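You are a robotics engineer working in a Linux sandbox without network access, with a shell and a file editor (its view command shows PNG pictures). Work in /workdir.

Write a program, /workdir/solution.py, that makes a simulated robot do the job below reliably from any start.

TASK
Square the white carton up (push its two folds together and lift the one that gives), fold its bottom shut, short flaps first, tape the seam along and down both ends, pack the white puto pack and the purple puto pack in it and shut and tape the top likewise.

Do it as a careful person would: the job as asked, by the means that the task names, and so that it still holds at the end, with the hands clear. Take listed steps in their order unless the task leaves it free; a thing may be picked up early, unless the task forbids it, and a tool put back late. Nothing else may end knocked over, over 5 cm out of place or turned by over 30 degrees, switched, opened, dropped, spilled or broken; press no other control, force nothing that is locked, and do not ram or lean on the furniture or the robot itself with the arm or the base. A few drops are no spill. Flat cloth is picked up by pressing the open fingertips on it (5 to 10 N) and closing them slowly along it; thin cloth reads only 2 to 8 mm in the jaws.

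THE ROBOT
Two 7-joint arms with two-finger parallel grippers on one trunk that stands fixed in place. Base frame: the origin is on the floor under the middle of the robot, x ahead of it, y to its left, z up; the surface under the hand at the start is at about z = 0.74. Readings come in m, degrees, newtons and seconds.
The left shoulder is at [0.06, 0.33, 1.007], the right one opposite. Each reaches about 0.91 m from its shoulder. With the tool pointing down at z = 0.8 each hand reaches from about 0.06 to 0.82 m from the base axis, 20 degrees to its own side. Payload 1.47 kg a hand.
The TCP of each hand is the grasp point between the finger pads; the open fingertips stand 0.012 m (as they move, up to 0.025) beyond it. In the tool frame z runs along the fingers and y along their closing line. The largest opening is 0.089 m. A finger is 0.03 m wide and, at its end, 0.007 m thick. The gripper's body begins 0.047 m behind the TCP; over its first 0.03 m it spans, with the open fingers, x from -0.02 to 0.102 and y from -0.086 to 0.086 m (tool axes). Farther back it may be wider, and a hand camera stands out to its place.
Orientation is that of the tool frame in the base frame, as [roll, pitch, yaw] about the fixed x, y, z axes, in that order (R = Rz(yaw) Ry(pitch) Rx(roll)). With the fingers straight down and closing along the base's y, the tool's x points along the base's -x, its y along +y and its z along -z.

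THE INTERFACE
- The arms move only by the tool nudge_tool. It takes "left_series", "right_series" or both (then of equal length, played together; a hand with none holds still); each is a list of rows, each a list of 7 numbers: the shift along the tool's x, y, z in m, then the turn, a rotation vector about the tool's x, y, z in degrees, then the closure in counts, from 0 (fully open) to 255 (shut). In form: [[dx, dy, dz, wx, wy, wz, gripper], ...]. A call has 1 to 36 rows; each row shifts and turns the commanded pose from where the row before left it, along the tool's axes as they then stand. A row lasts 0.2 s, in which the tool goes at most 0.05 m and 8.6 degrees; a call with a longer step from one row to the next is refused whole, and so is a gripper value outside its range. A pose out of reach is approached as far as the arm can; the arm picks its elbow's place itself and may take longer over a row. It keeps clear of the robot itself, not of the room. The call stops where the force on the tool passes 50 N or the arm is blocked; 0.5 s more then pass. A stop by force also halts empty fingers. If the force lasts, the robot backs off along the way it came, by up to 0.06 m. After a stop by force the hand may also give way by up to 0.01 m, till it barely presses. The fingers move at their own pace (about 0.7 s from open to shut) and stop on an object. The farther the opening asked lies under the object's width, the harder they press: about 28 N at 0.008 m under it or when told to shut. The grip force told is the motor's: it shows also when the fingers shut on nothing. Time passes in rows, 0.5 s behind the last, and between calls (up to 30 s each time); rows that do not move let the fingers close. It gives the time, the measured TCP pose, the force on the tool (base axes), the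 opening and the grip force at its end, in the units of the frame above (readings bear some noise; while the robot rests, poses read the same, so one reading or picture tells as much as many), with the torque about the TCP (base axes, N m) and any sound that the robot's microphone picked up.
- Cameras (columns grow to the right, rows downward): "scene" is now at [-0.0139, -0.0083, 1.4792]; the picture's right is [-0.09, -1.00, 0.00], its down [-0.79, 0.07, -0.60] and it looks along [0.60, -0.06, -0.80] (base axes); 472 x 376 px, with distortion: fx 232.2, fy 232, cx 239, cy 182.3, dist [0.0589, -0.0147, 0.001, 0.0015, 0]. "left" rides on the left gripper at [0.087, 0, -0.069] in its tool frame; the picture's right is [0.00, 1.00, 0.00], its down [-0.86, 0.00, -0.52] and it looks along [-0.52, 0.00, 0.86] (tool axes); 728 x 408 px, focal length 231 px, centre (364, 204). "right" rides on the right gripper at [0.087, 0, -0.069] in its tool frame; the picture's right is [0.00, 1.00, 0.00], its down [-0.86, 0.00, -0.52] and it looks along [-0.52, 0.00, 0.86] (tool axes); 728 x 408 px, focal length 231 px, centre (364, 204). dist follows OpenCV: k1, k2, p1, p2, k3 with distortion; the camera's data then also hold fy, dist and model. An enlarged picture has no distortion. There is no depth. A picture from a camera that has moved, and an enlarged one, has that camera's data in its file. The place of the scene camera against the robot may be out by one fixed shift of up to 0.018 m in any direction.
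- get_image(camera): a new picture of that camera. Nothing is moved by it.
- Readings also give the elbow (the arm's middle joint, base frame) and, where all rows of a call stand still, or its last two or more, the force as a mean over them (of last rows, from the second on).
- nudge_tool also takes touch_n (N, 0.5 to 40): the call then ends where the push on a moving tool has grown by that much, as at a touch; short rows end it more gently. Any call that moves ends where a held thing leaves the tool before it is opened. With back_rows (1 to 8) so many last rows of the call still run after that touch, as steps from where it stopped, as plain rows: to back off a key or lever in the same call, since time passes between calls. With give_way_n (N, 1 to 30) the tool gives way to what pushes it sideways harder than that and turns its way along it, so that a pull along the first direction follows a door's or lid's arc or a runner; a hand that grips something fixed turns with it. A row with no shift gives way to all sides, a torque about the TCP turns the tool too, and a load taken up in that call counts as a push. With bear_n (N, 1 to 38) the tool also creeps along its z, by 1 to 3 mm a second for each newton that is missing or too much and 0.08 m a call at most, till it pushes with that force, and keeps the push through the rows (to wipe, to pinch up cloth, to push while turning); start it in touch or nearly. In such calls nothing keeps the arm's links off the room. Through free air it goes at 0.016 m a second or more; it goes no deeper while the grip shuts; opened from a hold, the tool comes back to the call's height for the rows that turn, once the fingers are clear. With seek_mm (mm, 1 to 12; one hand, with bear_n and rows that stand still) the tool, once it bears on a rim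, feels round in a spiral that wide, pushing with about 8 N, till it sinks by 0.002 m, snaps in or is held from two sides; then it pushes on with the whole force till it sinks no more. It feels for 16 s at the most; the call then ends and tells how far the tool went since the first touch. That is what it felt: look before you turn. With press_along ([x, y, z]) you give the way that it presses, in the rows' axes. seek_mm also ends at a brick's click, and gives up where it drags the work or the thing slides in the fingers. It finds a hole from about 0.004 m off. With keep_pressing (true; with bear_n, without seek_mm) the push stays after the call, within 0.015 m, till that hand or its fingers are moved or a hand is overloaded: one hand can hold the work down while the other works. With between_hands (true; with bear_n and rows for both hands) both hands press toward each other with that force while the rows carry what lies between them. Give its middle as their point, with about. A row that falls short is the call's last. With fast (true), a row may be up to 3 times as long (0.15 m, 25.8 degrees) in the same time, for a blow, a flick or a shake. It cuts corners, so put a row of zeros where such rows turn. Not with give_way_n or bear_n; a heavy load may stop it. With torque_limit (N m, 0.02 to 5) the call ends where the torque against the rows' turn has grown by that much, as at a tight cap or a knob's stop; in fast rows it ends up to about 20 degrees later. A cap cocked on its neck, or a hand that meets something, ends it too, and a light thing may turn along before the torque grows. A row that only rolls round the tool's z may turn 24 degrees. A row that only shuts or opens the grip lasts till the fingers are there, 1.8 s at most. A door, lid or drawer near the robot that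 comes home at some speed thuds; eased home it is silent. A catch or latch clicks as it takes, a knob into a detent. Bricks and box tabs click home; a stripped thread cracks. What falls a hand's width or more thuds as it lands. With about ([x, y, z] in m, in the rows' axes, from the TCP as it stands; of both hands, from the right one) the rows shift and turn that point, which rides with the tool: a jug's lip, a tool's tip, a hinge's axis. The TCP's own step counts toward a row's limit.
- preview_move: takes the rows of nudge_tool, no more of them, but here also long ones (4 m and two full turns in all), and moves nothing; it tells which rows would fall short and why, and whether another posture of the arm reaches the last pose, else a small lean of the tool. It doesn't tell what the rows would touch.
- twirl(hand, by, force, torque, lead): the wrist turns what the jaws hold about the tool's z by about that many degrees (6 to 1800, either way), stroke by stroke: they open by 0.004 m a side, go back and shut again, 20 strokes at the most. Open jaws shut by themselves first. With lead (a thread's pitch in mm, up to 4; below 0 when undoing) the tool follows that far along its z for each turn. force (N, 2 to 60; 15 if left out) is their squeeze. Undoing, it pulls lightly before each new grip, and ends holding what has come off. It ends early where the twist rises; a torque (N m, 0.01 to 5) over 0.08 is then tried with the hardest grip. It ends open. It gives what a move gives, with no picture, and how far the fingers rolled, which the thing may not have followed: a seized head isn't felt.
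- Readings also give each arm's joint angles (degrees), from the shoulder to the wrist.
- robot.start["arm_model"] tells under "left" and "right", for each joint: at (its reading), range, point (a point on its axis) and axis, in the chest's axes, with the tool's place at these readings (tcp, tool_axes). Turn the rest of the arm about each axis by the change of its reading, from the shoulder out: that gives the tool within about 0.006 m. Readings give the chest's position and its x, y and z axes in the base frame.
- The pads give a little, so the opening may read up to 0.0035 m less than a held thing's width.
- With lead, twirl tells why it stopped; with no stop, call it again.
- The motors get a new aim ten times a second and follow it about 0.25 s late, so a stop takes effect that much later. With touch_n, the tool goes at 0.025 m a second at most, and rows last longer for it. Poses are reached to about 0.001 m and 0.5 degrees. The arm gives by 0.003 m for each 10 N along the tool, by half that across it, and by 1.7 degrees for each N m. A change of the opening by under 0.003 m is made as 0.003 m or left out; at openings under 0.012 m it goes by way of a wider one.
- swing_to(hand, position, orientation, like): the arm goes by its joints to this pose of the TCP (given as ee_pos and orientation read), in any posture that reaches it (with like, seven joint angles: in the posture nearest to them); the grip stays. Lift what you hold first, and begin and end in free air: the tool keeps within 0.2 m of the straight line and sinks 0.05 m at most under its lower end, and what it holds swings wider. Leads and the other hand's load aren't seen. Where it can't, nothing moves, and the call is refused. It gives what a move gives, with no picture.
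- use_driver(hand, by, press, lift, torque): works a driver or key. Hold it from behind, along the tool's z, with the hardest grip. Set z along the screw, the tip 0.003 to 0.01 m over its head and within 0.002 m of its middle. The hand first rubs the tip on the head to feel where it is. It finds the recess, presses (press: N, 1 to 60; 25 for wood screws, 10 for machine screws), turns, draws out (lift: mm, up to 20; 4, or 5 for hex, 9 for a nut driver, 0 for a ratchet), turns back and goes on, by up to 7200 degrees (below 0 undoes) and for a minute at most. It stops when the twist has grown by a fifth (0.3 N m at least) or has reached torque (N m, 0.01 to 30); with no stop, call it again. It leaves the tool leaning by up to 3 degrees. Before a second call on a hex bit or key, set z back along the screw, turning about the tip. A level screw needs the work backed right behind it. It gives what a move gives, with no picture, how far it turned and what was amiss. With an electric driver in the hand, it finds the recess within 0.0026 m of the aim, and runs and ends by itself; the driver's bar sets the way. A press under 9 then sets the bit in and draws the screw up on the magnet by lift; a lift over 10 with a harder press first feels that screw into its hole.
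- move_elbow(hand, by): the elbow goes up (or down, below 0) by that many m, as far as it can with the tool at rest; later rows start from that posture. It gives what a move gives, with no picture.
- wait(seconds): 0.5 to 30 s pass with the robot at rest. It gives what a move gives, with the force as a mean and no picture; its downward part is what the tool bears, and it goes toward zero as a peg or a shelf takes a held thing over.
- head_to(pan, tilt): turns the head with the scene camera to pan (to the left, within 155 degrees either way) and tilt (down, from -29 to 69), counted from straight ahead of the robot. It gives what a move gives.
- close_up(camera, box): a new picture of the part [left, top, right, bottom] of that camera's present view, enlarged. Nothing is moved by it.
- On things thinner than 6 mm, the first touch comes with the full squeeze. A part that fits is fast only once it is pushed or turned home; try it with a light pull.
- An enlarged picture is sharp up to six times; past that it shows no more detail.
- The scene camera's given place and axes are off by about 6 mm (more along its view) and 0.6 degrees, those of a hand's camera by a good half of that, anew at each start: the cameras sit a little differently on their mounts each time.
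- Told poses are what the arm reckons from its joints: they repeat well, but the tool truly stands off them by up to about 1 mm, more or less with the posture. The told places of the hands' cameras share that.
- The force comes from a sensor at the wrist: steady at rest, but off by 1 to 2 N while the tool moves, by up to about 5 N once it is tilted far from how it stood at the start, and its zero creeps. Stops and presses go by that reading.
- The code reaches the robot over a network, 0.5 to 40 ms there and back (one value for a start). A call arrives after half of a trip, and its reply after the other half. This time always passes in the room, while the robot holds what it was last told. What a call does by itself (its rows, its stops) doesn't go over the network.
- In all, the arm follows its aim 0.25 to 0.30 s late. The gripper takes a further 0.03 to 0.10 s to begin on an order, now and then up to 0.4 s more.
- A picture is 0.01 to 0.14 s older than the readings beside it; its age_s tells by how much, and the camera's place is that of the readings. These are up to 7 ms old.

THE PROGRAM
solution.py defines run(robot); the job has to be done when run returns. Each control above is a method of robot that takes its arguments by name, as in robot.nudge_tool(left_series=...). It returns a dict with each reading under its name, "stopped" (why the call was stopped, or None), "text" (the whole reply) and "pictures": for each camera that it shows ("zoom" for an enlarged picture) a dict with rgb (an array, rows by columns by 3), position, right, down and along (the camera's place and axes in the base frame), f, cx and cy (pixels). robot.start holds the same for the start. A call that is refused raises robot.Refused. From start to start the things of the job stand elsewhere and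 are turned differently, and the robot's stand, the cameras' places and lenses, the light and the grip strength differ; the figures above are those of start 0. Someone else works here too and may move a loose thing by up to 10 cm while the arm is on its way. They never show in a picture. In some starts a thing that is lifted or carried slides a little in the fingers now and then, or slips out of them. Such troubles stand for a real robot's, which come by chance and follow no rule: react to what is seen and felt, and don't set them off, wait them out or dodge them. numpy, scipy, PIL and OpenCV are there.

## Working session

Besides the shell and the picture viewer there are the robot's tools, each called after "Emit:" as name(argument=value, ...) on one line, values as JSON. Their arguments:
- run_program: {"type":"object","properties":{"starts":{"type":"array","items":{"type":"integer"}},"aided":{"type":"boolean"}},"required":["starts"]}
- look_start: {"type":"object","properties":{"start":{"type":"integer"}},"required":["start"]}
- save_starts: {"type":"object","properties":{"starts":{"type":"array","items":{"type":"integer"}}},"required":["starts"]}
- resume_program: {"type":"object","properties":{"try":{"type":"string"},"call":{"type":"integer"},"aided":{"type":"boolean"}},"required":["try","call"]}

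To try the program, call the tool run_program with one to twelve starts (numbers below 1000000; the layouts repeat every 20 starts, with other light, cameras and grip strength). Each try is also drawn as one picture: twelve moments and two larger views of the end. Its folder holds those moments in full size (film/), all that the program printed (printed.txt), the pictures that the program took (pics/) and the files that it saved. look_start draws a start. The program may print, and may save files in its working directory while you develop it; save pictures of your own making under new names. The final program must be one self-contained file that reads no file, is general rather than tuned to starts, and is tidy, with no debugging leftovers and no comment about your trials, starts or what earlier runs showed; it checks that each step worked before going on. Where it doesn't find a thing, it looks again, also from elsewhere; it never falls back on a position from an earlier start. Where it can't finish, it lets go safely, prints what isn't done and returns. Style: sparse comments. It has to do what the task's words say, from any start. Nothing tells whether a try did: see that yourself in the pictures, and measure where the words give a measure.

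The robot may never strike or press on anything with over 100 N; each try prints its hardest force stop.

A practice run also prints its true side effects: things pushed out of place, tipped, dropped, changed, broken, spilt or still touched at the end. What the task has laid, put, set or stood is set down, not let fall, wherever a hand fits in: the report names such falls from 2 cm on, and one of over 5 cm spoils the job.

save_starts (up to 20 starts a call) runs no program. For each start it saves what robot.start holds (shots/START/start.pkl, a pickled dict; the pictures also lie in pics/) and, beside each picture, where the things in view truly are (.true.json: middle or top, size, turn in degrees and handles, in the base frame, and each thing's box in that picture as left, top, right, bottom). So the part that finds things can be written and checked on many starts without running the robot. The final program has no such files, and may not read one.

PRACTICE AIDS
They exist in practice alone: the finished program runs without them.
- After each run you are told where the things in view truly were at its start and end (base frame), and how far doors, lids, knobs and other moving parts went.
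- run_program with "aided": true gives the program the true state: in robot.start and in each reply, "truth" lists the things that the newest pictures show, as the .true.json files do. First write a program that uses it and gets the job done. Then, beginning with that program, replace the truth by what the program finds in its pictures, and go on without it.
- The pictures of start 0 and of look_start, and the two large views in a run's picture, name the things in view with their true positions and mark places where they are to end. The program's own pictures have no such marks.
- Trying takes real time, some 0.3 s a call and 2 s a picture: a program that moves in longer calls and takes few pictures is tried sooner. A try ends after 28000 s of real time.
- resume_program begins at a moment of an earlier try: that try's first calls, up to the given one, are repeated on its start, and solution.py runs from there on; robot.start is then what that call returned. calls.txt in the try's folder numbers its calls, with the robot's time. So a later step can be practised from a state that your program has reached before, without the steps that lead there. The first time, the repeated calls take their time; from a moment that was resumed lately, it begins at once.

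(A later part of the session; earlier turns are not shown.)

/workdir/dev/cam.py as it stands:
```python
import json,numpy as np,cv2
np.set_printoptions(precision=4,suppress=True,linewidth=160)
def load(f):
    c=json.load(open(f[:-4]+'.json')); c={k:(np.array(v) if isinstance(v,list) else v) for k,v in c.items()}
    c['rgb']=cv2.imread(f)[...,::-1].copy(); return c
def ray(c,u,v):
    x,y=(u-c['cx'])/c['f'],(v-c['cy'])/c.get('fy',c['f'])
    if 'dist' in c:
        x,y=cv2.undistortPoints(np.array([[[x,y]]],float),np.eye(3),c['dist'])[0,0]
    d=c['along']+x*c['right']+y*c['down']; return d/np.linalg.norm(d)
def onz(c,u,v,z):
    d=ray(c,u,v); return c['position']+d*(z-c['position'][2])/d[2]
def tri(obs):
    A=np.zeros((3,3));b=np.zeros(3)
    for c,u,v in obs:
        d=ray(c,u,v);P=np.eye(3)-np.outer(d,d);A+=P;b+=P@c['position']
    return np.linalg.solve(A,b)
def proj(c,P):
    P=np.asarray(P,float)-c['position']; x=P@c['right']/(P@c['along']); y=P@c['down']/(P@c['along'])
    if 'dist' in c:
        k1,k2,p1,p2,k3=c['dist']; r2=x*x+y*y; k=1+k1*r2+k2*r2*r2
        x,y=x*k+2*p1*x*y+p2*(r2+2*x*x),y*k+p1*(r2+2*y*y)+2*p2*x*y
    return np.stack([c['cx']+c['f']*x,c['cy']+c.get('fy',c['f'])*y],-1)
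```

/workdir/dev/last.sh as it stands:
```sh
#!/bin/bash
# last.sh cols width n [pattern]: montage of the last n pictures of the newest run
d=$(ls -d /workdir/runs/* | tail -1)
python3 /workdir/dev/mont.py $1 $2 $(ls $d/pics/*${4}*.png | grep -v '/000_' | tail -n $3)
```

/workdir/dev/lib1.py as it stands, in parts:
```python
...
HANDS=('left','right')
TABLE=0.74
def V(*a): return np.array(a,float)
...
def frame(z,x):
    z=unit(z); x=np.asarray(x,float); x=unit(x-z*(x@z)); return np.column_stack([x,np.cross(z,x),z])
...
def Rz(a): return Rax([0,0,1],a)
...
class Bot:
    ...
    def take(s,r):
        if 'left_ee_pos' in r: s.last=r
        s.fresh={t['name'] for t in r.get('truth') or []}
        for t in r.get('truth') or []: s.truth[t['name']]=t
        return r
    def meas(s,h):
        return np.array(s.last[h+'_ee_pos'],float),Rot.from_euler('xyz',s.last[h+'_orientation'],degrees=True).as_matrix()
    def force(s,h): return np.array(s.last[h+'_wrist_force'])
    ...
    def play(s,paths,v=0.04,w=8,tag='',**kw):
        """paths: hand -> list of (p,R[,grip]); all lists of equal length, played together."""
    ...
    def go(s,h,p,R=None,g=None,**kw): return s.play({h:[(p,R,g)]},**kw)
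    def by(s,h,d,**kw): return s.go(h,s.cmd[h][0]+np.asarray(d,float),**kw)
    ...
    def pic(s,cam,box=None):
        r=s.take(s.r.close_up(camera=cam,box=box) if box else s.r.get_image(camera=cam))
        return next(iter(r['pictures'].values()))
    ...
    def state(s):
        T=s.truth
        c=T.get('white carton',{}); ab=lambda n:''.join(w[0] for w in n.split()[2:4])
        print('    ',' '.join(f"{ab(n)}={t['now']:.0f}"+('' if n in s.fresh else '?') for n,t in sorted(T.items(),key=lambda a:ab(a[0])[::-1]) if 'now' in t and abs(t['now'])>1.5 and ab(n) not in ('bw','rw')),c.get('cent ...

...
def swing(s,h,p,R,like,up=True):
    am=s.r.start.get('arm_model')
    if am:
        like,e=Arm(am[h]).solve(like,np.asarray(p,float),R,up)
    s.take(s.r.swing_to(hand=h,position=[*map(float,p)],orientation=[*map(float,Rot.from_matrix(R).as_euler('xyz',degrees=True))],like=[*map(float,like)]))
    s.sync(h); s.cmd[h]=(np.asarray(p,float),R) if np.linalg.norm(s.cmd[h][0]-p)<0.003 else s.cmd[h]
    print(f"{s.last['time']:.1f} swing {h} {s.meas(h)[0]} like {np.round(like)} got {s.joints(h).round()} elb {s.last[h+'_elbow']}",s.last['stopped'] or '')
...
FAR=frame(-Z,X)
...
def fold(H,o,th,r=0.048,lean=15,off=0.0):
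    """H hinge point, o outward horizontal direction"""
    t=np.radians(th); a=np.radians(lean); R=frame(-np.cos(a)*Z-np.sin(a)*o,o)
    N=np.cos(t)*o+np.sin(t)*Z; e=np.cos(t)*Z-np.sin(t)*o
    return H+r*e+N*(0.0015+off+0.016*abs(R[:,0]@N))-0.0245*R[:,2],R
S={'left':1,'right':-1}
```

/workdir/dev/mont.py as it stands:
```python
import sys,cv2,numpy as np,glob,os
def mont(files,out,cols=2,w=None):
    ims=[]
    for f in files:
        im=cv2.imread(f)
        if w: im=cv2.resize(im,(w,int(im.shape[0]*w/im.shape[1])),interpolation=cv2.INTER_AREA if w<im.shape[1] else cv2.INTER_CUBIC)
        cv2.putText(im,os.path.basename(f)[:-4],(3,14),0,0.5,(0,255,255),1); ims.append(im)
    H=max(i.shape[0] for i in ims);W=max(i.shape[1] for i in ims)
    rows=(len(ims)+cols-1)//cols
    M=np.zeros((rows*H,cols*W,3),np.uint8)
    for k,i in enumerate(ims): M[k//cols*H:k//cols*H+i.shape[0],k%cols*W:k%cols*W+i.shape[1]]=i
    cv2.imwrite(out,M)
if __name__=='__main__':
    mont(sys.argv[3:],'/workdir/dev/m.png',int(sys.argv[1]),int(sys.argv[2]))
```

Emit:
resume_program(try="022_start6", call=77, aided=true)

```text
start 6: the program ran to its end; ended at 147 s after 17 calls; force stops 4, the hardest at 59 N; side effects: none; picture: runs/023_start6/film.png
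truly, at the start (base frame, m): white carton middle [0.516, -0.015, 0.741], turned -90.0 degrees; white puto pack middle [0.546, 0.17, 0.762], turned -2.0 degrees; white carton inside top [0.471, -0.015, 0.818], turned -90.0 degrees; purple puto pack middle [0.616, 0.321, 0.762], turned -161.0 degrees; white carton back bottom flap middle [0.428, -0.165, 0.75], turned to 0.0 degrees (shut 90.0, open 0.0); white carton back wall middle [0.516, -0.165, 0.75], turned to 178.0 degrees (shut 90.0, open 0.0); white carton front bottom flap middle [0.428, -0.015, 0.741], turned to 0.0 degrees (shut 90.0, open 0.0); white carton back top flap middle [0.604, -0.165, 0.75], turned to 0.0 degrees (shut 90.0, open 0.0); white carton left bottom flap middle [0.431, 0.02, 0.748], turned to 0.0 degrees (shut 90.0, open 0.0); white carton left wall middle [0.516, 0.02, 0.748], turned to 2.0 degrees (shut 90.0, open 0.0); white carton front top flap middle [0.604, -0.015, 0.741], turned to 0.0 degrees (shut 90.0, open 0.0); white carton left top flap middle [0.601, 0.02, 0.748], turned to 0.0 degrees (shut 90.0, open 0.0); red tape gun middle [0.54, -0.416, 0.769], turned 10.0 degrees
truly, at the end (base frame, m): white carton middle [0.485, -0.121, 0.865], turned -34.0 degrees; white puto pack middle [0.45, 0.451, 0.762], turned -2.0 degrees; white carton inside top [0.528, -0.058, 0.91], turned -34.0 degrees; purple puto pack middle [0.616, 0.321, 0.762], turned -161.0 degrees; white carton front bottom flap middle [0.486, -0.12, 0.953], turned to 1.4 degrees (shut 90.0, open 0.0); white carton back bottom flap middle [0.576, 0.002, 0.953], turned to 1.3 degrees (shut 90.0, open 0.0); white carton right bottom flap middle [0.595, -0.101, 0.927], turned to 65.9 degrees (shut 90.0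, open 0.0); white carton left bottom flap middle [0.466, -0.017, 0.928], turned to 64.6 degrees (shut 90.0, open 0.0); white carton back wall middle [0.576, 0.003, 0.865], turned to 92.2 degrees (shut 90.0, open 0.0); white carton right wall middle [0.623, -0.122, 0.865], turned to 87.8 degrees (shut 90.0, open 0.0); white carton left wall middle [0.439, 0.004, 0.865], turned to 87.8 degrees (shut 90.0, open 0.0); white carton front top flap middle [0.485, -0.122, 0.778], turned to -1.4 degrees (shut 90.0, open 0.0); white carton back top flap middle [0.575, 0.002, 0.778], turned to 1.4 degrees (shut 90.0, open 0.0); white carton right top flap middle [0.623, -0.122, 0.781], turned to -0.0 degrees (shut 90.0, open 0.0); white carton left top flap middle [0.439, 0.004, 0.781], turned to -0.0 degrees (shut 90.0, open 0.0); red tape gun middle [0.54, -0.416, 0.769], turned 10.0 degrees
truly, parts that move: white carton back bottom flap turns from 90 (shut) to 0 (open) degrees: 0 at the start, 0 to 6.5 on the way, 1.3 at the end; white carton back wall turns from 90 (shut) to 0 (open) degrees: 178 at the start, 90.1 to 178 on the way, 92.2 at the end; white carton front bottom flap turns from 90 (shut) to 0 (open) degrees: 0 at the start, 0 to 6.4 on the way, 1.4 at the end; white carton back top flap turns from 90 (shut) to 0 (open) degrees: 0 at the start, 0 to 4.7 on the way, 1.4 at the end; white carton left bottom flap turns from 90 (shut) to 0 (open) degrees: 0 at the start, 0 to 127.5 on the way, 64.6 at the end; white carton left wall turns from 90 (shut) to 0 (open) degrees: 2 at the start, 2 to 89.9 on the way, 87.8 at the end; white carton front top flap turns from 90 (shut) to 0 (open) degrees: 0 at the start, -1.7 to 1.5 on the way, -1.4 at the end; white carton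 left top flap turns from 90 (shut) to 0 (open) degrees: 0 at the start, 0 to 0 on the way, -0 at the end
128.7  r[ 0.638 -0.186  0.981] F[ 0.   0.1 -0.3]  
130.1  l[0.378 0.006 1.028] F[ 0.5 -0.2 -0.3]  
132.1 swing right [ 0.4526 -0.1934  1.047 ] like [ 13. -21.   1. 128.  12.  63. 130.] got [ 11. -21.   2. 128.  13.  63. 130.] elb [0.0041, -0.3391, 1.2991] 
134.5 swing left [0.586  0.0293 1.0462] like [23. 29.  2. 66. 14. 87. 82.] got [22. 29.  2. 66. 14. 87. 82.] elb [0.2332, 0.2572, 1.238] 
136.0  l[0.58  0.021 0.987] F[-0.2  0.  -0.3] r[ 0.458 -0.185  0.987] F[-0.2 -0.1 -0.4]  
138.0  l[0.573 0.006 0.979] F[14.4 26.4 -0.2] ERR[16. 24.  0.] 3 r[ 0.477 -0.159  0.978] F[-17.  -25.4   5.7] ERR[ -3. -12.  -0.] 1  
     bb=6 fb=6 lb=65 rb=66 bt=2 ft=-2 lw=90 [0.465, -0.125, 0.865] -40.0 90 
139.3  l[0.576 0.009 0.979] F[ 0.9  2.3 -0.4] ERR[30. 47. 17.] 4 r[ 0.48  -0.158  0.978] F[-0.9 -2.2 -0.1] ERR[-12. -31.  17.] 2 row 4 (right hand): the force on the tool passed its limit at 57 N (the readings 
     bb=6 fb=6 lb=65 rb=66 bt=2 lw=90 [0.468, -0.124, 0.865] -39.0 90 
141.1  l[0.581 0.014 0.978] F[1.5 2.3 0.7] ERR[39. 57. 29.] 5 r[ 0.487 -0.154  0.977] F[-0.9 -2.8  1.3] ERR[ -8. -32.  27.] 2 row 7 (right hand): the force on the tool passed its limit at 57 N (the readings 
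     bb=6 fb=6 lb=65 rb=66 bt=4 lw=90 [0.475, -0.12, 0.865] -38.0 90 
143.1  l[0.584 0.018 0.978] F[1.6 2.8 1.4] ERR[42. 61. 33.] 6 r[ 0.491 -0.15   0.974] F[-1.  -3.3  0.7] ERR[ -5. -30.  29.] 2 row 7 (right hand): the force on the tool passed its limit at 59 N (the readings 
     bb=6 fb=6 lb=65 rb=66 bt=4 lw=90 [0.479, -0.117, 0.865] -38.0 90 
145.0  l[0.587 0.018 0.977] F[2.  2.9 1.1] ERR[45. 62. 34.] 6 r[ 0.493 -0.151  0.972] F[-1.8 -3.   1.3] ERR[ -3. -31.  29.] 2 row 8 (right hand): the force on the tool passed its limit at 58 N (the readings 
     bb=6 fb=6 lb=65 rb=66 bt=3 lw=90 [0.482, -0.117, 0.865] -37.0 90 
147.4  l[0.617 0.07  1.096] F[ 0.1  0.1 -0.4] r[ 0.462 -0.201  1.092] F[ 0.  -0.2 -0.6]  
     lb=65 rb=66 lw=88 [0.485, -0.121, 0.865] -34.0 90
```

```bash
cd /workdir; dev/last.sh 3 400 6
```

```text
(no output)
```

View /workdir/dev/m.png

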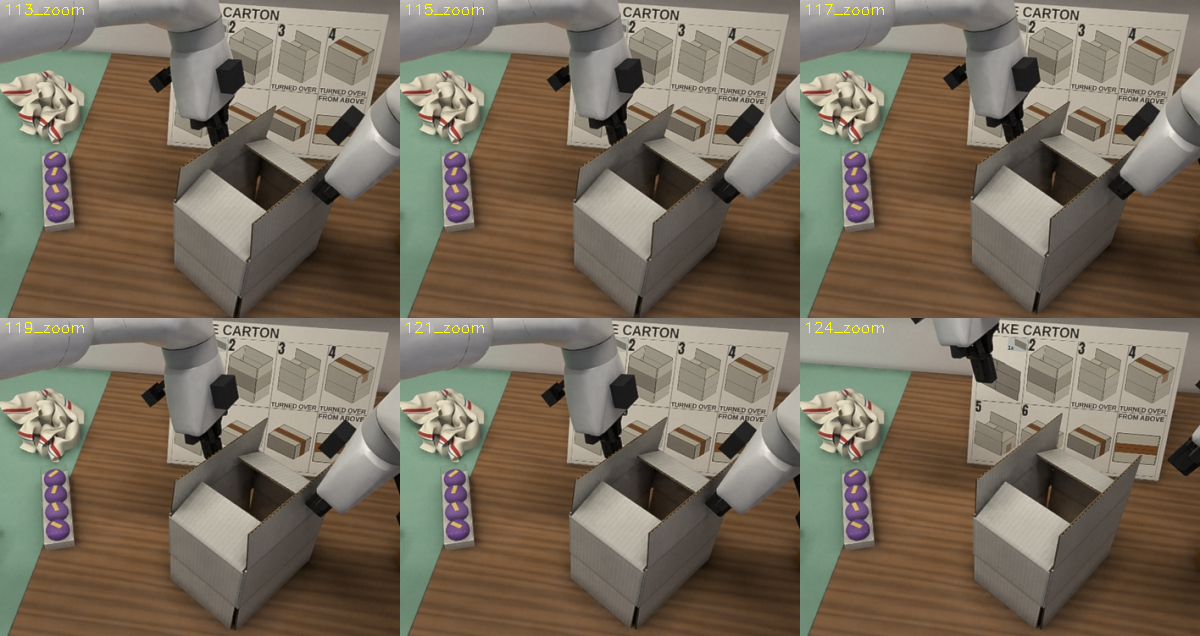

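```bash
cd /workdir
cat > dev/exp.py <<'EOF'

def run(robot):
    b=Bot(robot)
    C=V(0.502,-0.05,TABLE+0.125); u=Rz(-1.5)@Y
    H={h:C+S[h]*u*0.1115+0.047*Z for h in HANDS}
    def st(): b.pic('scene',[170,100,330,227]); b.state()
    def arc(ths,**k): b.play({h:[fold(H[h],S[h]*u,t,**k) for t in ths] for h in HANDS},v=0.015)
    b.play({h:[(*fold(H[h],S[h]*u,0,off=0.02),255)] for h in HANDS})
    arc((0,20,40,60)); st(); arc((40,20,0)); st()
    arc((20,40,60,75,92)); st(); arc((75,60,40,20)); st()
    arc((40,60,75,92)); b.take(robot.wait(seconds=15)); print(b.force('left')); st(); arc((75,60,40,20)); st()
    arc((40,60,80,100,122)); st(); arc((100,80,60,40)); st()
    arc((60,80,100,122)); arc((100,80,60,40)); arc((60,80,100,122)); arc((100,80,60,40)); st()
    arc((60,80,100,120,135),lean=0); st(); arc((145,),lean=0,r=0.055); st()
    b.play({h:[(b.cmd[h][0]+0.12*Z,None)] for h in HANDS},v=0.015); st()
EOF
cat dev/lib1.py dev/exp.py > solution.py
```

```text
(no output)
```

Emit:
resume_program(try="021_start6", call=57, aided=true)

```text
start 6: the program ran to its end; ended at 150 s after 29 calls; force stops 0; side effects: none; picture: runs/024_start6/film.png
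truly, at the start (base frame, m): white carton middle [0.516, -0.015, 0.741], turned -90.0 degrees; white puto pack middle [0.546, 0.17, 0.762], turned -2.0 degrees; white carton inside top [0.471, -0.015, 0.818], turned -90.0 degrees; purple puto pack middle [0.616, 0.321, 0.762], turned -161.0 degrees; white carton back bottom flap middle [0.428, -0.165, 0.75], turned to 0.0 degrees (shut 90.0, open 0.0); white carton back wall middle [0.516, -0.165, 0.75], turned to 178.0 degrees (shut 90.0, open 0.0); white carton front bottom flap middle [0.428, -0.015, 0.741], turned to 0.0 degrees (shut 90.0, open 0.0); white carton back top flap middle [0.604, -0.165, 0.75], turned to 0.0 degrees (shut 90.0, open 0.0); white carton left bottom flap middle [0.431, 0.02, 0.748], turned to 0.0 degrees (shut 90.0, open 0.0); white carton left wall middle [0.516, 0.02, 0.748], turned to 2.0 degrees (shut 90.0, open 0.0); white carton front top flap middle [0.604, -0.015, 0.741], turned to 0.0 degrees (shut 90.0, open 0.0); white carton left top flap middle [0.601, 0.02, 0.748], turned to 0.0 degrees (shut 90.0, open 0.0); red tape gun middle [0.54, -0.416, 0.769], turned 10.0 degrees
truly, at the end (base frame, m): white carton middle [0.424, -0.046, 0.865], turned -91.0 degrees; white puto pack middle [0.45, 0.451, 0.762], turned -2.0 degrees; white carton inside top [0.5, -0.047, 0.91], turned -91.0 degrees; purple puto pack middle [0.616, 0.321, 0.762], turned -161.0 degrees; white carton right bottom flap middle [0.501, -0.125, 0.923], turned to 72.6 degrees (shut 90.0, open 0.0); white carton left bottom flap middle [0.5, 0.026, 0.923], turned to 73.0 degrees (shut 90.0, open 0.0); white carton back bottom flap middle [0.577, -0.053, 0.953], turned to 0.0 degrees (shut 90.0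, open 0.0); white carton front bottom flap middle [0.424, -0.046, 0.953], turned to 0.2 degrees (shut 90.0, open 0.0); white carton right wall middle [0.499, -0.161, 0.865], turned to 87.9 degrees (shut 90.0, open 0.0); white carton left wall middle [0.502, 0.062, 0.865], turned to 87.9 degrees (shut 90.0, open 0.0); white carton back wall middle [0.577, -0.053, 0.865], turned to 92.1 degrees (shut 90.0, open 0.0); white carton right top flap middle [0.499, -0.161, 0.781], turned to -0.0 degrees (shut 90.0, open 0.0); white carton left top flap middle [0.502, 0.062, 0.781], turned to -0.0 degrees (shut 90.0, open 0.0); white carton back top flap middle [0.576, -0.053, 0.778], turned to 0.8 degrees (shut 90.0, open 0.0); white carton front top flap middle [0.425, -0.046, 0.778], turned to 1.3 degrees (shut 90.0, open 0.0); red tape gun middle [0.54, -0.416, 0.769], turned 10.0 degrees
truly, parts that move: white carton back bottom flap turns from 90 (shut) to 0 (open) degrees: 0 at the start, 0 to 0 on the way, 0 at the end; white carton back wall turns from 90 (shut) to 0 (open) degrees: 178 at the start, 90.7 to 178 on the way, 92.1 at the end; white carton front bottom flap turns from 90 (shut) to 0 (open) degrees: 0 at the start, 0 to 0.2 on the way, 0.2 at the end; white carton back top flap turns from 90 (shut) to 0 (open) degrees: 0 at the start, 0 to 1.2 on the way, 0.8 at the end; white carton left bottom flap turns from 90 (shut) to 0 (open) degrees: 0 at the start, 0 to 141.4 on the way, 73 at the end; white carton left wall turns from 90 (shut) to 0 (open) degrees: 2 at the start, 2 to 89.3 on the way, 87.9 at the end; white carton front top flap turns from 90 (shut) to 0 (open) degrees: 0 at the start, 0 to 2 on the way, 1.3 at the end; white carton left top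 flap turns from 90 (shut) to 0 (open) degrees: 0 at the start, 0 to 0 on the way, -0 at the end
106.1  l[0.505 0.105 0.984] F[-0.6 -0.2  0. ] r[ 0.498 -0.205  0.983] F[-0.1  0.  -0.5]  
108.3  l[0.504 0.03  0.966] F[0.5 2.9 1.2] r[ 0.5   -0.13   0.965] F[-0.1 -2.5  1.5]  
     lb=59 rb=58 lw=89 [0.425, -0.047, 0.865] -91.0 90 
110.0  l[0.505 0.085 0.984] F[ 0.6  0.4 -0.5] r[ 0.499 -0.185  0.983] F[-0.3 -0.1 -0.2]  
     lb=27 rb=27 lw=89 [0.425, -0.047, 0.865] -91.0 90 
112.4  l[0.504 0.02  0.942] F[0.2 2.4 3.7] ERR[-0.  1.  2.] 0 r[ 0.501 -0.12   0.942] F[ 0.4 -2.4  4.1] ERR[ 1. -0.  2.] 0  
     lb=88 rb=87 lw=89 [0.425, -0.047, 0.865] -91.0 90 
114.4  l[0.504 0.066 0.985] F[ 0.5 -0.1 -0.1] r[ 0.499 -0.165  0.985] F[-0.1  0.1 -0.4]  
     lb=43 rb=43 lw=89 [0.424, -0.046, 0.865] -91.0 90 
116.4  l[0.503 0.02  0.943] F[-0.1  2.2  3.6] ERR[-0.  1.  3.] 0 r[ 0.501 -0.12   0.942] F[ 0.  -1.9  3.8] ERR[ 1. -1.  2.] 0  
[-0.1  1.6  3.2]
     lb=88 rb=88 lw=88 [0.425, -0.047, 0.865] -91.0 90 
133.9  l[0.504 0.066 0.985] F[ 0.1 -0.5 -0.3] r[ 0.5   -0.165  0.986] F[-0.1  0.2 -0.1]  
     lb=52 rb=52 lw=88 [0.424, -0.047, 0.865] -91.0 90 
136.1  l[0.503 0.019 0.924] F[-0.2  0.1  3.6] ERR[-0. -1.  2.] 0 r[ 0.501 -0.119  0.923] F[-0.1  0.1  3.3] ERR[1. 1. 2.] 0  
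     lb=116 rb=117 lw=88 [0.424, -0.046, 0.865] -90.0 90 
137.8  l[0.504 0.046 0.98 ] F[ 0.2  0.1 -0.2] r[ 0.5   -0.146  0.979] F[-0.4 -0.1 -0.8]  
     lb=59 rb=59 ft=2 lw=88 [0.424, -0.046, 0.865] -91.0 90 
139.6  l[0.503 0.019 0.924] F[0.  0.2 3.2] ERR[-0. -1.  2.] 0 r[ 0.501 -0.119  0.923] F[ 0.1 -0.2  3.6] ERR[1. 1. 2.] 0  
141.3  l[0.504 0.046 0.979] F[ 0.3 -0.1 -0.4] r[ 0.5   -0.146  0.979] F[-0.1  0.  -0.4]  
143.1  l[0.503 0.019 0.924] F[-0.3  0.   3.4] ERR[-0. -1.  2.] 0 r[ 0.501 -0.119  0.923] F[0.2 0.2 3.2] ERR[1. 1. 2.] 0  
144.8  l[0.504 0.045 0.98 ] F[ 0.2 -0.1 -0.4] r[ 0.499 -0.145  0.979] F[-0.1  0.1 -0.3]  
     lb=63 rb=63 ft=2 lw=88 [0.423, -0.046, 0.865] -90.0 90 
147.0  l[0.503 0.018 0.914] F[ 0.2 -0.5  3.7] ERR[-1. -1.  2.] 1 r[ 0.501 -0.117  0.914] F[0.4 0.9 3.6] ERR[1. 2. 2.] 0  
     lb=130 rb=130 lw=88 [0.424, -0.046, 0.865] -90.0 90 
147.8  l[0.503 0.017 0.902] F[-0.1 -2.   1.8] ERR[-1. -1.  2.] 1 r[ 0.501 -0.116  0.901] F[-0.5  1.4  2.3] ERR[1. 2. 1.] 0  
     lb=141 rb=141 lw=88 [0.424, -0.046, 0.865] -90.0 90 
149.9  l[0.503 0.018 1.02 ] F[ 0.4 -0.4 -0.5] r[ 0.5   -0.118  1.02 ] F[-0.1 -0.1 -0.3]  
     lb=73 rb=73 lw=88 [0.424, -0.046, 0.865] -91.0 90
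```

```bash
cd /workdir
cat > dev/exp.py <<'EOF'

def run(robot):
    b=Bot(robot)
    C=V(0.502,-0.05,TABLE+0.125); u=Rz(-1.5)@Y
    H={h:C+S[h]*u*0.1115+0.047*Z for h in HANDS}
    def st(): b.pic('scene',[170,100,330,227]); b.state()
    def arc(ths,**k): b.play({h:[fold(H[h],S[h]*u,t,**k) for t in ths] for h in HANDS},v=0.015)
    b.play({h:[(*fold(H[h],S[h]*u,0,off=0.02),255)] for h in HANDS})
    arc((0,20,40,60,80,100,125)); st()
    for k in range(3):
        for i in range(3): b.take(robot.wait(seconds=10)); print(b.force('left'),b.force('right'))
        arc((100,80,60)); st()
        if k<2: arc((80,100,125))
    for i in range(2): b.take(robot.wait(seconds=20)); st()
EOF
cat dev/lib1.py dev/exp.py > solution.py
```

```text
(no output)
```

Emit:
resume_program(try="021_start6", call=57, aided=true)

```text
start 6: the program ran to its end; ended at 253 s after 24 calls; force stops 0; side effects: none; picture: runs/025_start6/film.png
truly, at the start (base frame, m): white carton middle [0.516, -0.015, 0.741], turned -90.0 degrees; white puto pack middle [0.546, 0.17, 0.762], turned -2.0 degrees; white carton inside top [0.471, -0.015, 0.818], turned -90.0 degrees; purple puto pack middle [0.616, 0.321, 0.762], turned -161.0 degrees; white carton back bottom flap middle [0.428, -0.165, 0.75], turned to 0.0 degrees (shut 90.0, open 0.0); white carton back wall middle [0.516, -0.165, 0.75], turned to 178.0 degrees (shut 90.0, open 0.0); white carton front bottom flap middle [0.428, -0.015, 0.741], turned to 0.0 degrees (shut 90.0, open 0.0); white carton back top flap middle [0.604, -0.165, 0.75], turned to 0.0 degrees (shut 90.0, open 0.0); white carton left bottom flap middle [0.431, 0.02, 0.748], turned to 0.0 degrees (shut 90.0, open 0.0); white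 carton left wall middle [0.516, 0.02, 0.748], turned to 2.0 degrees (shut 90.0, open 0.0); white carton front top flap middle [0.604, -0.015, 0.741], turned to 0.0 degrees (shut 90.0, open 0.0); white carton left top flap middle [0.601, 0.02, 0.748], turned to 0.0 degrees (shut 90.0, open 0.0); red tape gun middle [0.54, -0.416, 0.769], turned 10.0 degrees
truly, at the end (base frame, m): white carton middle [0.423, -0.048, 0.865], turned -91.0 degrees; white puto pack middle [0.45, 0.451, 0.762], turned -2.0 degrees; white carton inside top [0.5, -0.049, 0.91], turned -91.0 degrees; purple puto pack middle [0.616, 0.321, 0.762], turned -161.0 degrees; white carton right bottom flap middle [0.499, -0.126, 0.923], turned to 73.5 degrees (shut 90.0, open 0.0); white carton left bottom flap middle [0.5, 0.025, 0.923], turned to 73.9 degrees (shut 90.0, open 0.0); white carton left wall middle [0.502, 0.061, 0.865], turned to 88.9 degrees (shut 90.0, open 0.0); white carton right wall middle [0.498, -0.162, 0.865], turned to 88.9 degrees (shut 90.0, open 0.0); white carton back bottom flap middle [0.576, -0.053, 0.953], turned to 0.0 degrees (shut 90.0, open 0.0); white carton front bottom flap middle [0.423, -0.048, 0.953], turned to 0.2 degrees (shut 90.0, open 0.0); white carton back wall middle [0.576, -0.053, 0.865], turned to 91.1 degrees (shut 90.0, open 0.0); white carton left top flap middle [0.502, 0.061, 0.781], turned to -0.0 degrees (shut 90.0, open 0.0); white carton right top flap middle [0.498, -0.162, 0.781], turned to -0.0 degrees (shut 90.0, open 0.0); white carton back top flap middle [0.576, -0.053, 0.778], turned to 0.1 degrees (shut 90.0, open 0.0); white carton front top flap middle [0.424, -0.048, 0.778], turned to 1.6 degrees (shut 90.0, open 0.0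); red tape gun middle [0.54, -0.416, 0.769], turned 10.0 degrees
truly, parts that move: white carton back bottom flap turns from 90 (shut) to 0 (open) degrees: 0 at the start, 0 to 0 on the way, 0 at the end; white carton back wall turns from 90 (shut) to 0 (open) degrees: 178 at the start, 90.7 to 178 on the way, 91.1 at the end; white carton front bottom flap turns from 90 (shut) to 0 (open) degrees: 0 at the start, 0 to 0.2 on the way, 0.2 at the end; white carton back top flap turns from 90 (shut) to 0 (open) degrees: 0 at the start, 0 to 1.2 on the way, 0.1 at the end; white carton left bottom flap turns from 90 (shut) to 0 (open) degrees: 0 at the start, 0 to 122.6 on the way, 73.9 at the end; white carton left wall turns from 90 (shut) to 0 (open) degrees: 2 at the start, 2 to 89.3 on the way, 88.9 at the end; white carton front top flap turns from 90 (shut) to 0 (open) degrees: 0 at the start, 0 to 1.6 on the way, 1.6 at the end; white carton left top flap turns from 90 (shut) to 0 (open) degrees: 0 at the start, 0 to 0 on the way, -0 at the end
106.1  l[0.505 0.105 0.983] F[-0.1  0.1 -0.5] r[ 0.498 -0.204  0.983] F[ 0.3  0.  -0.8]  
109.3  l[0.503 0.019 0.922] F[ 0.9 -0.1  3.2] ERR[-1. -2.  2.] 0 r[ 0.501 -0.119  0.921] F[-0.1  0.3  3.1] ERR[1. 1. 1.] 0  
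     lb=120 rb=120 lw=89 [0.425, -0.048, 0.865] -91.0 90 
[0.8 0.  2.9] [-0.1  0.2  2.9]
[ 0.7 -0.1  2.7] [0.  0.3 2.8]
[0.7 0.  2.7] [0.1 0.4 2.9]
142.4  l[0.503 0.03  0.965] F[ 0.2 -0.2 -0.5] r[ 0.501 -0.129  0.964] F[-0.3 -0.2 -0.7]  
     lb=72 rb=73 lw=89 [0.424, -0.048, 0.865] -91.0 90 
144.0  l[0.504 0.02  0.921] F[ 0.5 -0.5  2.4] r[ 0.5   -0.12   0.921] F[-0.3  0.3  2.8]  
[ 0.4 -1.   2.3] [-0.2  0.6  2.8]
[ 0.4 -1.1  2.2] [-0.1  0.4  2.7]
[ 0.4 -1.   2.2] [-0.1  0.4  2.7]
177.0  l[0.504 0.03  0.965] F[-0.2 -0.1 -0.9] r[ 0.5   -0.129  0.964] F[-0.2 -0.1 -0.3]  
     lb=74 rb=73 lw=89 [0.423, -0.048, 0.865] -91.0 90 
178.6  l[0.504 0.02  0.921] F[0.4 0.  2.7] r[ 0.5   -0.12   0.921] F[0.3 0.2 2.8]  
[ 0.3 -0.3  2.7] [0.  2.1 1.5]
[ 0.3 -0.4  2.8] [-0.1  1.7  1.6]
[ 0.4 -0.4  2.6] [-0.2  1.5  1.8]
211.7  l[0.503 0.029 0.965] F[-0.1 -0.1 -0.2] r[ 0.5   -0.129  0.965] F[-0.2 -0.3  0. ]  
     lb=74 rb=74 ft=2 lw=89 [0.423, -0.048, 0.865] -91.0 90 
     lb=74 rb=74 ft=2 lw=89 [0.423, -0.048, 0.865] -91.0 90 
     lb=74 rb=74 ft=2 lw=89 [0.423, -0.048, 0.865] -91.0 90
```

```bash
cd /workdir
cat >> dev/lib1.py <<'EOF'
def carton(b):
    """centre and unit vector front->back wall of the standing carton from truth"""
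    T=b.truth; f=V(*T['white carton']['centre']); k=V(*T['white carton back wall']['centre'])
    v=Rz(T['white carton']['yaw'])@Y
    if 'white carton back wall' not in b.fresh: print('back wall stale')
    return (f+k)/2,v*np.sign(v@(k-f))
def st(b,box=[170,100,330,227]): b.pic('scene',box); b.state()
EOF
cat > dev/exp.py <<'EOF'

def run(robot):
    b=Bot(robot); st(b)
    C,v=carton(b); t=np.cross(Z,v); print(C,v)
    b.go('right',b.cmd['right'][0]+V(-0.02,-0.02,0.1),FAR@Rz(60))
    b.by('left',0.15*Z)
    H={h:C+S[h]*v*0.0765+0.05*Z for h in HANDS}
    b.swing('right',*fold(H['right']+0.06*Z,-v,0,off=0.03),[0,0,0,120,0,60,90])
    R=frame(-Z-0.1*v,v); P=C+0.025*v+0.0485*Z-0.0123*R[:,2]
    b.swing('left',P+0.12*Z,R,[0,0,0,120,0,60,-90])
    b.play({'left':[(P+0.05*Z,R,0)],'right':[(*fold(H['right'],-v,0,off=0.02),255)]})
    b.go('left',P-0.008*Z,v=0.01); st(b)
    for ths in ((0,15,30),(45,60),(70,80,90)):
        b.play({'right':[fold(H['right']-0.04*t*min(1,0),-v,a,r=0.048-0.008*a/90,lean=20) for a in ths]},v=0.008); st(b)
    b.by('left',0.12*Z); st(b)
EOF
cat dev/lib1.py dev/exp.py > solution.py
```

```text
(no output)
```

Emit:
resume_program(try="022_start6", call=77, aided=true)

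```text
start 6: the program ran to its end; ended at 144 s after 16 calls; force stops 1, the hardest at 55 N; side effects: none; picture: runs/026_start6/film.png
truly, at the start (base frame, m): white carton middle [0.516, -0.015, 0.741], turned -90.0 degrees; white puto pack middle [0.546, 0.17, 0.762], turned -2.0 degrees; white carton inside top [0.471, -0.015, 0.818], turned -90.0 degrees; purple puto pack middle [0.616, 0.321, 0.762], turned -161.0 degrees; white carton back bottom flap middle [0.428, -0.165, 0.75], turned to 0.0 degrees (shut 90.0, open 0.0); white carton back wall middle [0.516, -0.165, 0.75], turned to 178.0 degrees (shut 90.0, open 0.0); white carton front bottom flap middle [0.428, -0.015, 0.741], turned to 0.0 degrees (shut 90.0, open 0.0); white carton back top flap middle [0.604, -0.165, 0.75], turned to 0.0 degrees (shut 90.0, open 0.0); white carton left bottom flap middle [0.431, 0.02, 0.748], turned to 0.0 degrees (shut 90.0, open 0.0); white carton left wall middle [0.516, 0.02, 0.748], turned to 2.0 degrees (shut 90.0, open 0.0); white carton front top flap middle [0.604, -0.015, 0.741], turned to 0.0 degrees (shut 90.0, open 0.0); white carton left top flap middle [0.601, 0.02, 0.748], turned to 0.0 degrees (shut 90.0, open 0.0); red tape gun middle [0.54, -0.416, 0.769], turned 10.0 degrees
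truly, at the end (base frame, m): white carton middle [0.493, -0.088, 0.865], turned -38.0 degrees; white puto pack middle [0.45, 0.451, 0.762], turned -2.0 degrees; white carton inside top [0.54, -0.028, 0.91], turned -38.0 degrees; purple puto pack middle [0.616, 0.321, 0.762], turned -161.0 degrees; white carton front bottom flap middle [0.494, -0.088, 0.953], turned to 1.3 degrees (shut 90.0, open 0.0); white carton right bottom flap middle [0.604, -0.075, 0.927], turned to 66.3 degrees (shut 90.0, open 0.0); white carton back bottom flap middle [0.591, 0.029, 0.953], turned to 0.2 degrees (shut 90.0, open 0.0); white carton left bottom flap middle [0.48, 0.017, 0.928], turned to 65.2 degrees (shut 90.0, open 0.0); white carton right wall middle [0.631, -0.098, 0.865], turned to 87.7 degrees (shut 90.0, open 0.0); white carton front top flap middle [0.493, -0.089, 0.778], turned to -1.0 degrees (shut 90.0, open 0.0); white carton left wall middle [0.454, 0.039, 0.865], turned to 87.7 degrees (shut 90.0, open 0.0); white carton back wall middle [0.591, 0.029, 0.865], turned to 92.3 degrees (shut 90.0, open 0.0); white carton right top flap middle [0.63, -0.097, 0.781], turned to 1.4 degrees (shut 90.0, open 0.0); white carton left top flap middle [0.453, 0.039, 0.781], turned to -1.4 degrees (shut 90.0, open 0.0); white carton back top flap middle [0.589, 0.026, 0.778], turned to 5.2 degrees (shut 90.0, open 0.0); red tape gun middle [0.54, -0.416, 0.769], turned 10.0 degrees
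truly, parts that move: white carton back bottom flap turns from 90 (shut) to 0 (open) degrees: 0 at the start, 0 to 10.9 on the way, 0.2 at the end; white carton back wall turns from 90 (shut) to 0 (open) degrees: 178 at the start, 89.5 to 178 on the way, 92.3 at the end; white carton front bottom flap turns from 90 (shut) to 0 (open) degrees: 0 at the start, -0.2 to 7.5 on the way, 1.3 at the end; white carton back top flap turns from 90 (shut) to 0 (open) degrees: 0 at the start, 0 to 17 on the way, 5.2 at the end; white carton left bottom flap turns from 90 (shut) to 0 (open) degrees: 0 at the start, 0 to 84.3 on the way, 65.2 at the end; white carton left wall turns from 90 (shut) to 0 (open) degrees: 2 at the start, 2 to 90.4 on the way, 87.7 at the end; white carton front top flap turns from 90 (shut) to 0 (open) degrees: 0 at the start, -1.1 to 1 on the way, -1 at the end; white carton left top flap turns from 90 (shut) to 0 (open) degrees: 0 at the start, -1.5 to 0 on the way, -1.4 at the end
     lb=64 rb=66 lw=88 [0.479, -0.147, 0.865] -30.0 90 
[ 0.519 -0.082  0.865] [0.5   0.866 0.   ]
128.8  r[ 0.637 -0.186  0.981] F[-0.1  0.3 -0.2]  
130.1  l[0.378 0.006 1.027] F[ 0.7  0.1 -0.2]  
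132.1 swing right [ 0.454  -0.1946  1.0462] like [ 12. -21.   1. 128.  13.  63. 129.] got [ 11. -21.   2. 128.  13.  63. 128.] elb [0.006, -0.339, 1.2999] 
134.3 swing left [ 0.5328 -0.0596  1.0456] like [36. 28.  1. 66.  5. 85. 97.] got [36. 28.  1. 66.  5. 84. 97.] elb [0.2078, 0.219, 1.2399] 
135.3  l[ 0.532 -0.059  0.976] F[-0.2  0.3  0.1] r[ 0.459 -0.186  0.987] F[-0.3  0.2  0.1]  
137.0  l[ 0.536 -0.06   0.946] F[-8.5  7.1 34.5] ERR[ 4. -1. 28.] 3  
     lb=77 rb=71 lw=87 [0.448, -0.144, 0.866] -39.0 90 
139.0  r[ 0.481 -0.153  0.988] F[-15.6 -19.8  11.1] ERR[-2. -9.  5.] 1  
     bb=11 fb=8 lb=78 rb=72 bt=17 lw=90 [0.471, -0.13, 0.868] -39.0 92 
140.2  r[ 0.487 -0.146  0.99 ] F[-0.8 -0.5  0.2] ERR[ -7. -21.  27.] 1 row 4 (right hand): the force on the tool passed its limit at 55 N (the readings 
     fb=3 lb=84 rb=76 bt=9 lw=90 [0.474, -0.125, 0.884] -39.0 98 
142.4  r[ 0.496 -0.121  0.945] F[-0.2 -0.3 -0.1]  
     lb=74 rb=74 bt=6 lw=88 [0.493, -0.088, 0.865] -38.0 90 
143.7  l[ 0.555 -0.042  1.061] F[-0.1  0.5  0.2] ERR[19. 18. -5.] 1  
     lb=65 rb=66 bt=5 lw=88 [0.493, -0.088, 0.865] -38.0 90
```

```bash
cd /workdir; dev/last.sh 3 400 6
```

```text
(no output)
```

View /workdir/dev/m.png

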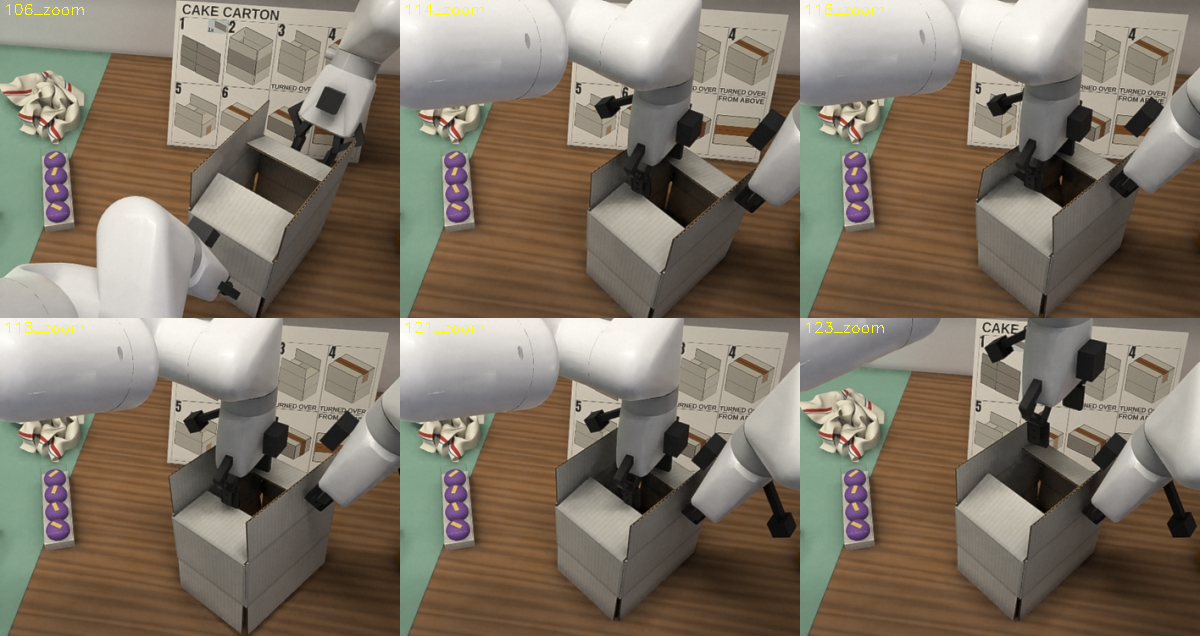

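```bash
cd /workdir; cat > dev/ov.py <<'EOF'
import sys; sys.path.insert(0,'/workdir/dev')
from cam import *
from lib1 import V,Rz,X,Y,Z
c=load('runs/022_start6/pics/094_zoom.png'); k=3
im=cv2.resize(c['rgb'][...,::-1],None,fx=k,fy=k,interpolation=cv2.INTER_CUBIC)
C=V(0.5005,-0.0495,0.865); u=Rz(-1.5)@Y; v=np.cross(u,Z)
def poly(P,col): cv2.polylines(im,[((proj(c,P)+0.5)*k*16).astype(np.int32)],True,col,1,cv2.LINE_AA,4)
for s in (1,-1):
    H=C+s*u*0.1115+0.047*Z; e=np.cos(np.radians(65.5))*Z-np.sin(np.radians(65.5))*s*u
    poly([H+0.072*v,H-0.072*v,H-0.072*v+0.076*e,H+0.072*v+0.076*e],(0,0,255))
    H=C+s*v*0.0765+0.05*Z
    poly([H+0.107*u,H-0.107*u,H-0.107*u+0.076*Z,H+0.107*u+0.076*Z],(0,255,0))
cv2.imwrite('dev/m.png',im[330:1100,350:1250])
EOF
python3 dev/ov.py
```

```text
(no output)
```

View /workdir/dev/m.png

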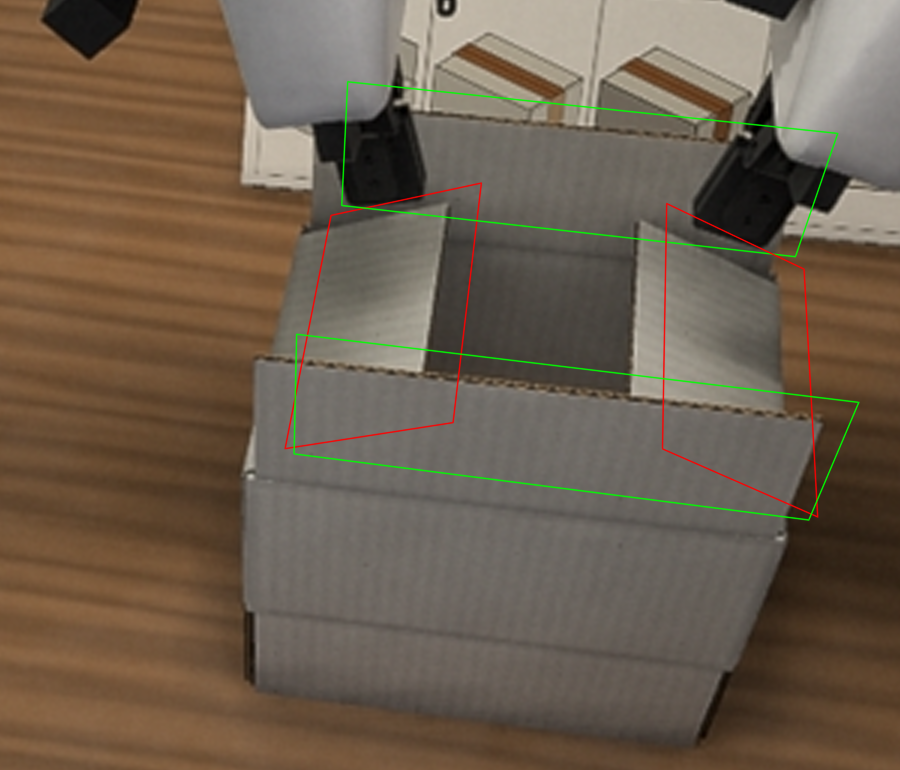

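```bash
cd /workdir; ls runs/026_start6/film; python3 -c "
import cv2,numpy as np
a=cv2.resize(cv2.imread('runs/026_start6/pics/114_zoom.png')[60:376,160:472],None,fx=2.5,fy=2.5,interpolation=cv2.INTER_CUBIC)
cv2.imwrite('dev/m.png',a)"
```

```text
00_127s.png
01_127s.png
02_134s.png
03_134s.png
04_134s.png
05_134s.png
06_142s.png
07_142s.png
08_142s.png
09_142s.png
10_144s.png
11_144s.png
```

View /workdir/dev/m.png

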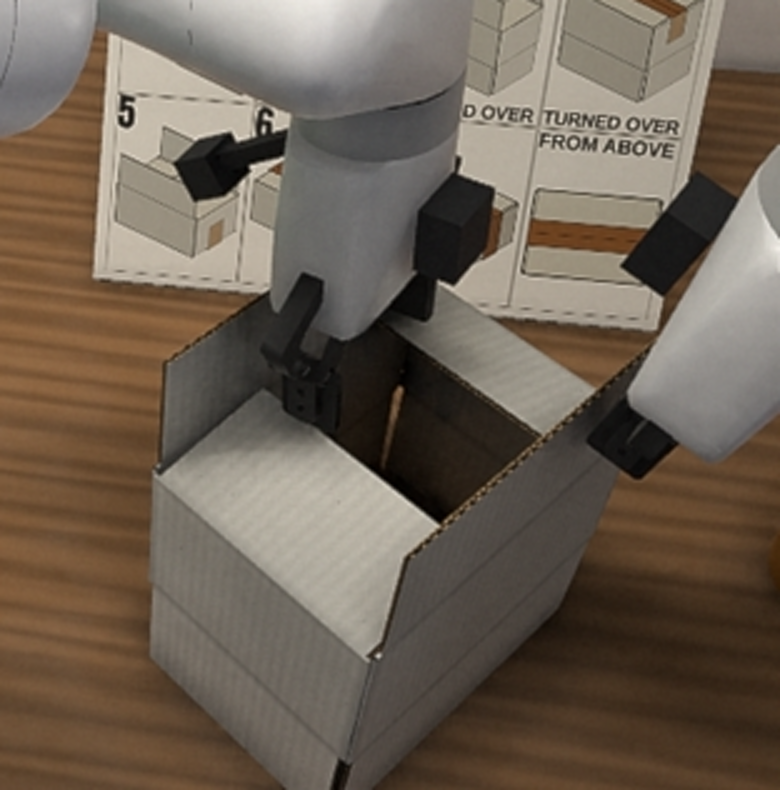

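```bash
cd /workdir; cat runs/026_start6/calls.txt | tail -17; cat > dev/exp.py <<'EOF'

def run(robot):
    b=Bot(robot)
    for i in range(6):
        b.by('left',-0.007*Z,v=0.007); R=b.meas('left')[1]; print('   tool F',R.T@b.force('left'),'T',R.T@V(*b.last['left_wrist_torque']))
        if i in (1,3,5): b.pic('left'); b.state()
        if b.force('left')[2]>25: break
    print(b.last['text']); b.pic('left');b.pic('right')
EOF
cat dev/lib1.py dev/exp.py > solution.py
```

```text
77 126.7 s close_up
78 126.8 s close_up
79 128.8 s nudge_tool
80 130.1 s nudge_tool
81 132.1 s swing_to
82 134.3 s swing_to
83 135.3 s nudge_tool
84 137.0 s nudge_tool
85 137.0 s close_up
86 139.0 s nudge_tool
87 139.0 s close_up
88 140.2 s nudge_tool
89 140.2 s close_up
90 142.4 s nudge_tool
91 142.4 s close_up
92 143.7 s nudge_tool
93 143.7 s close_up
```

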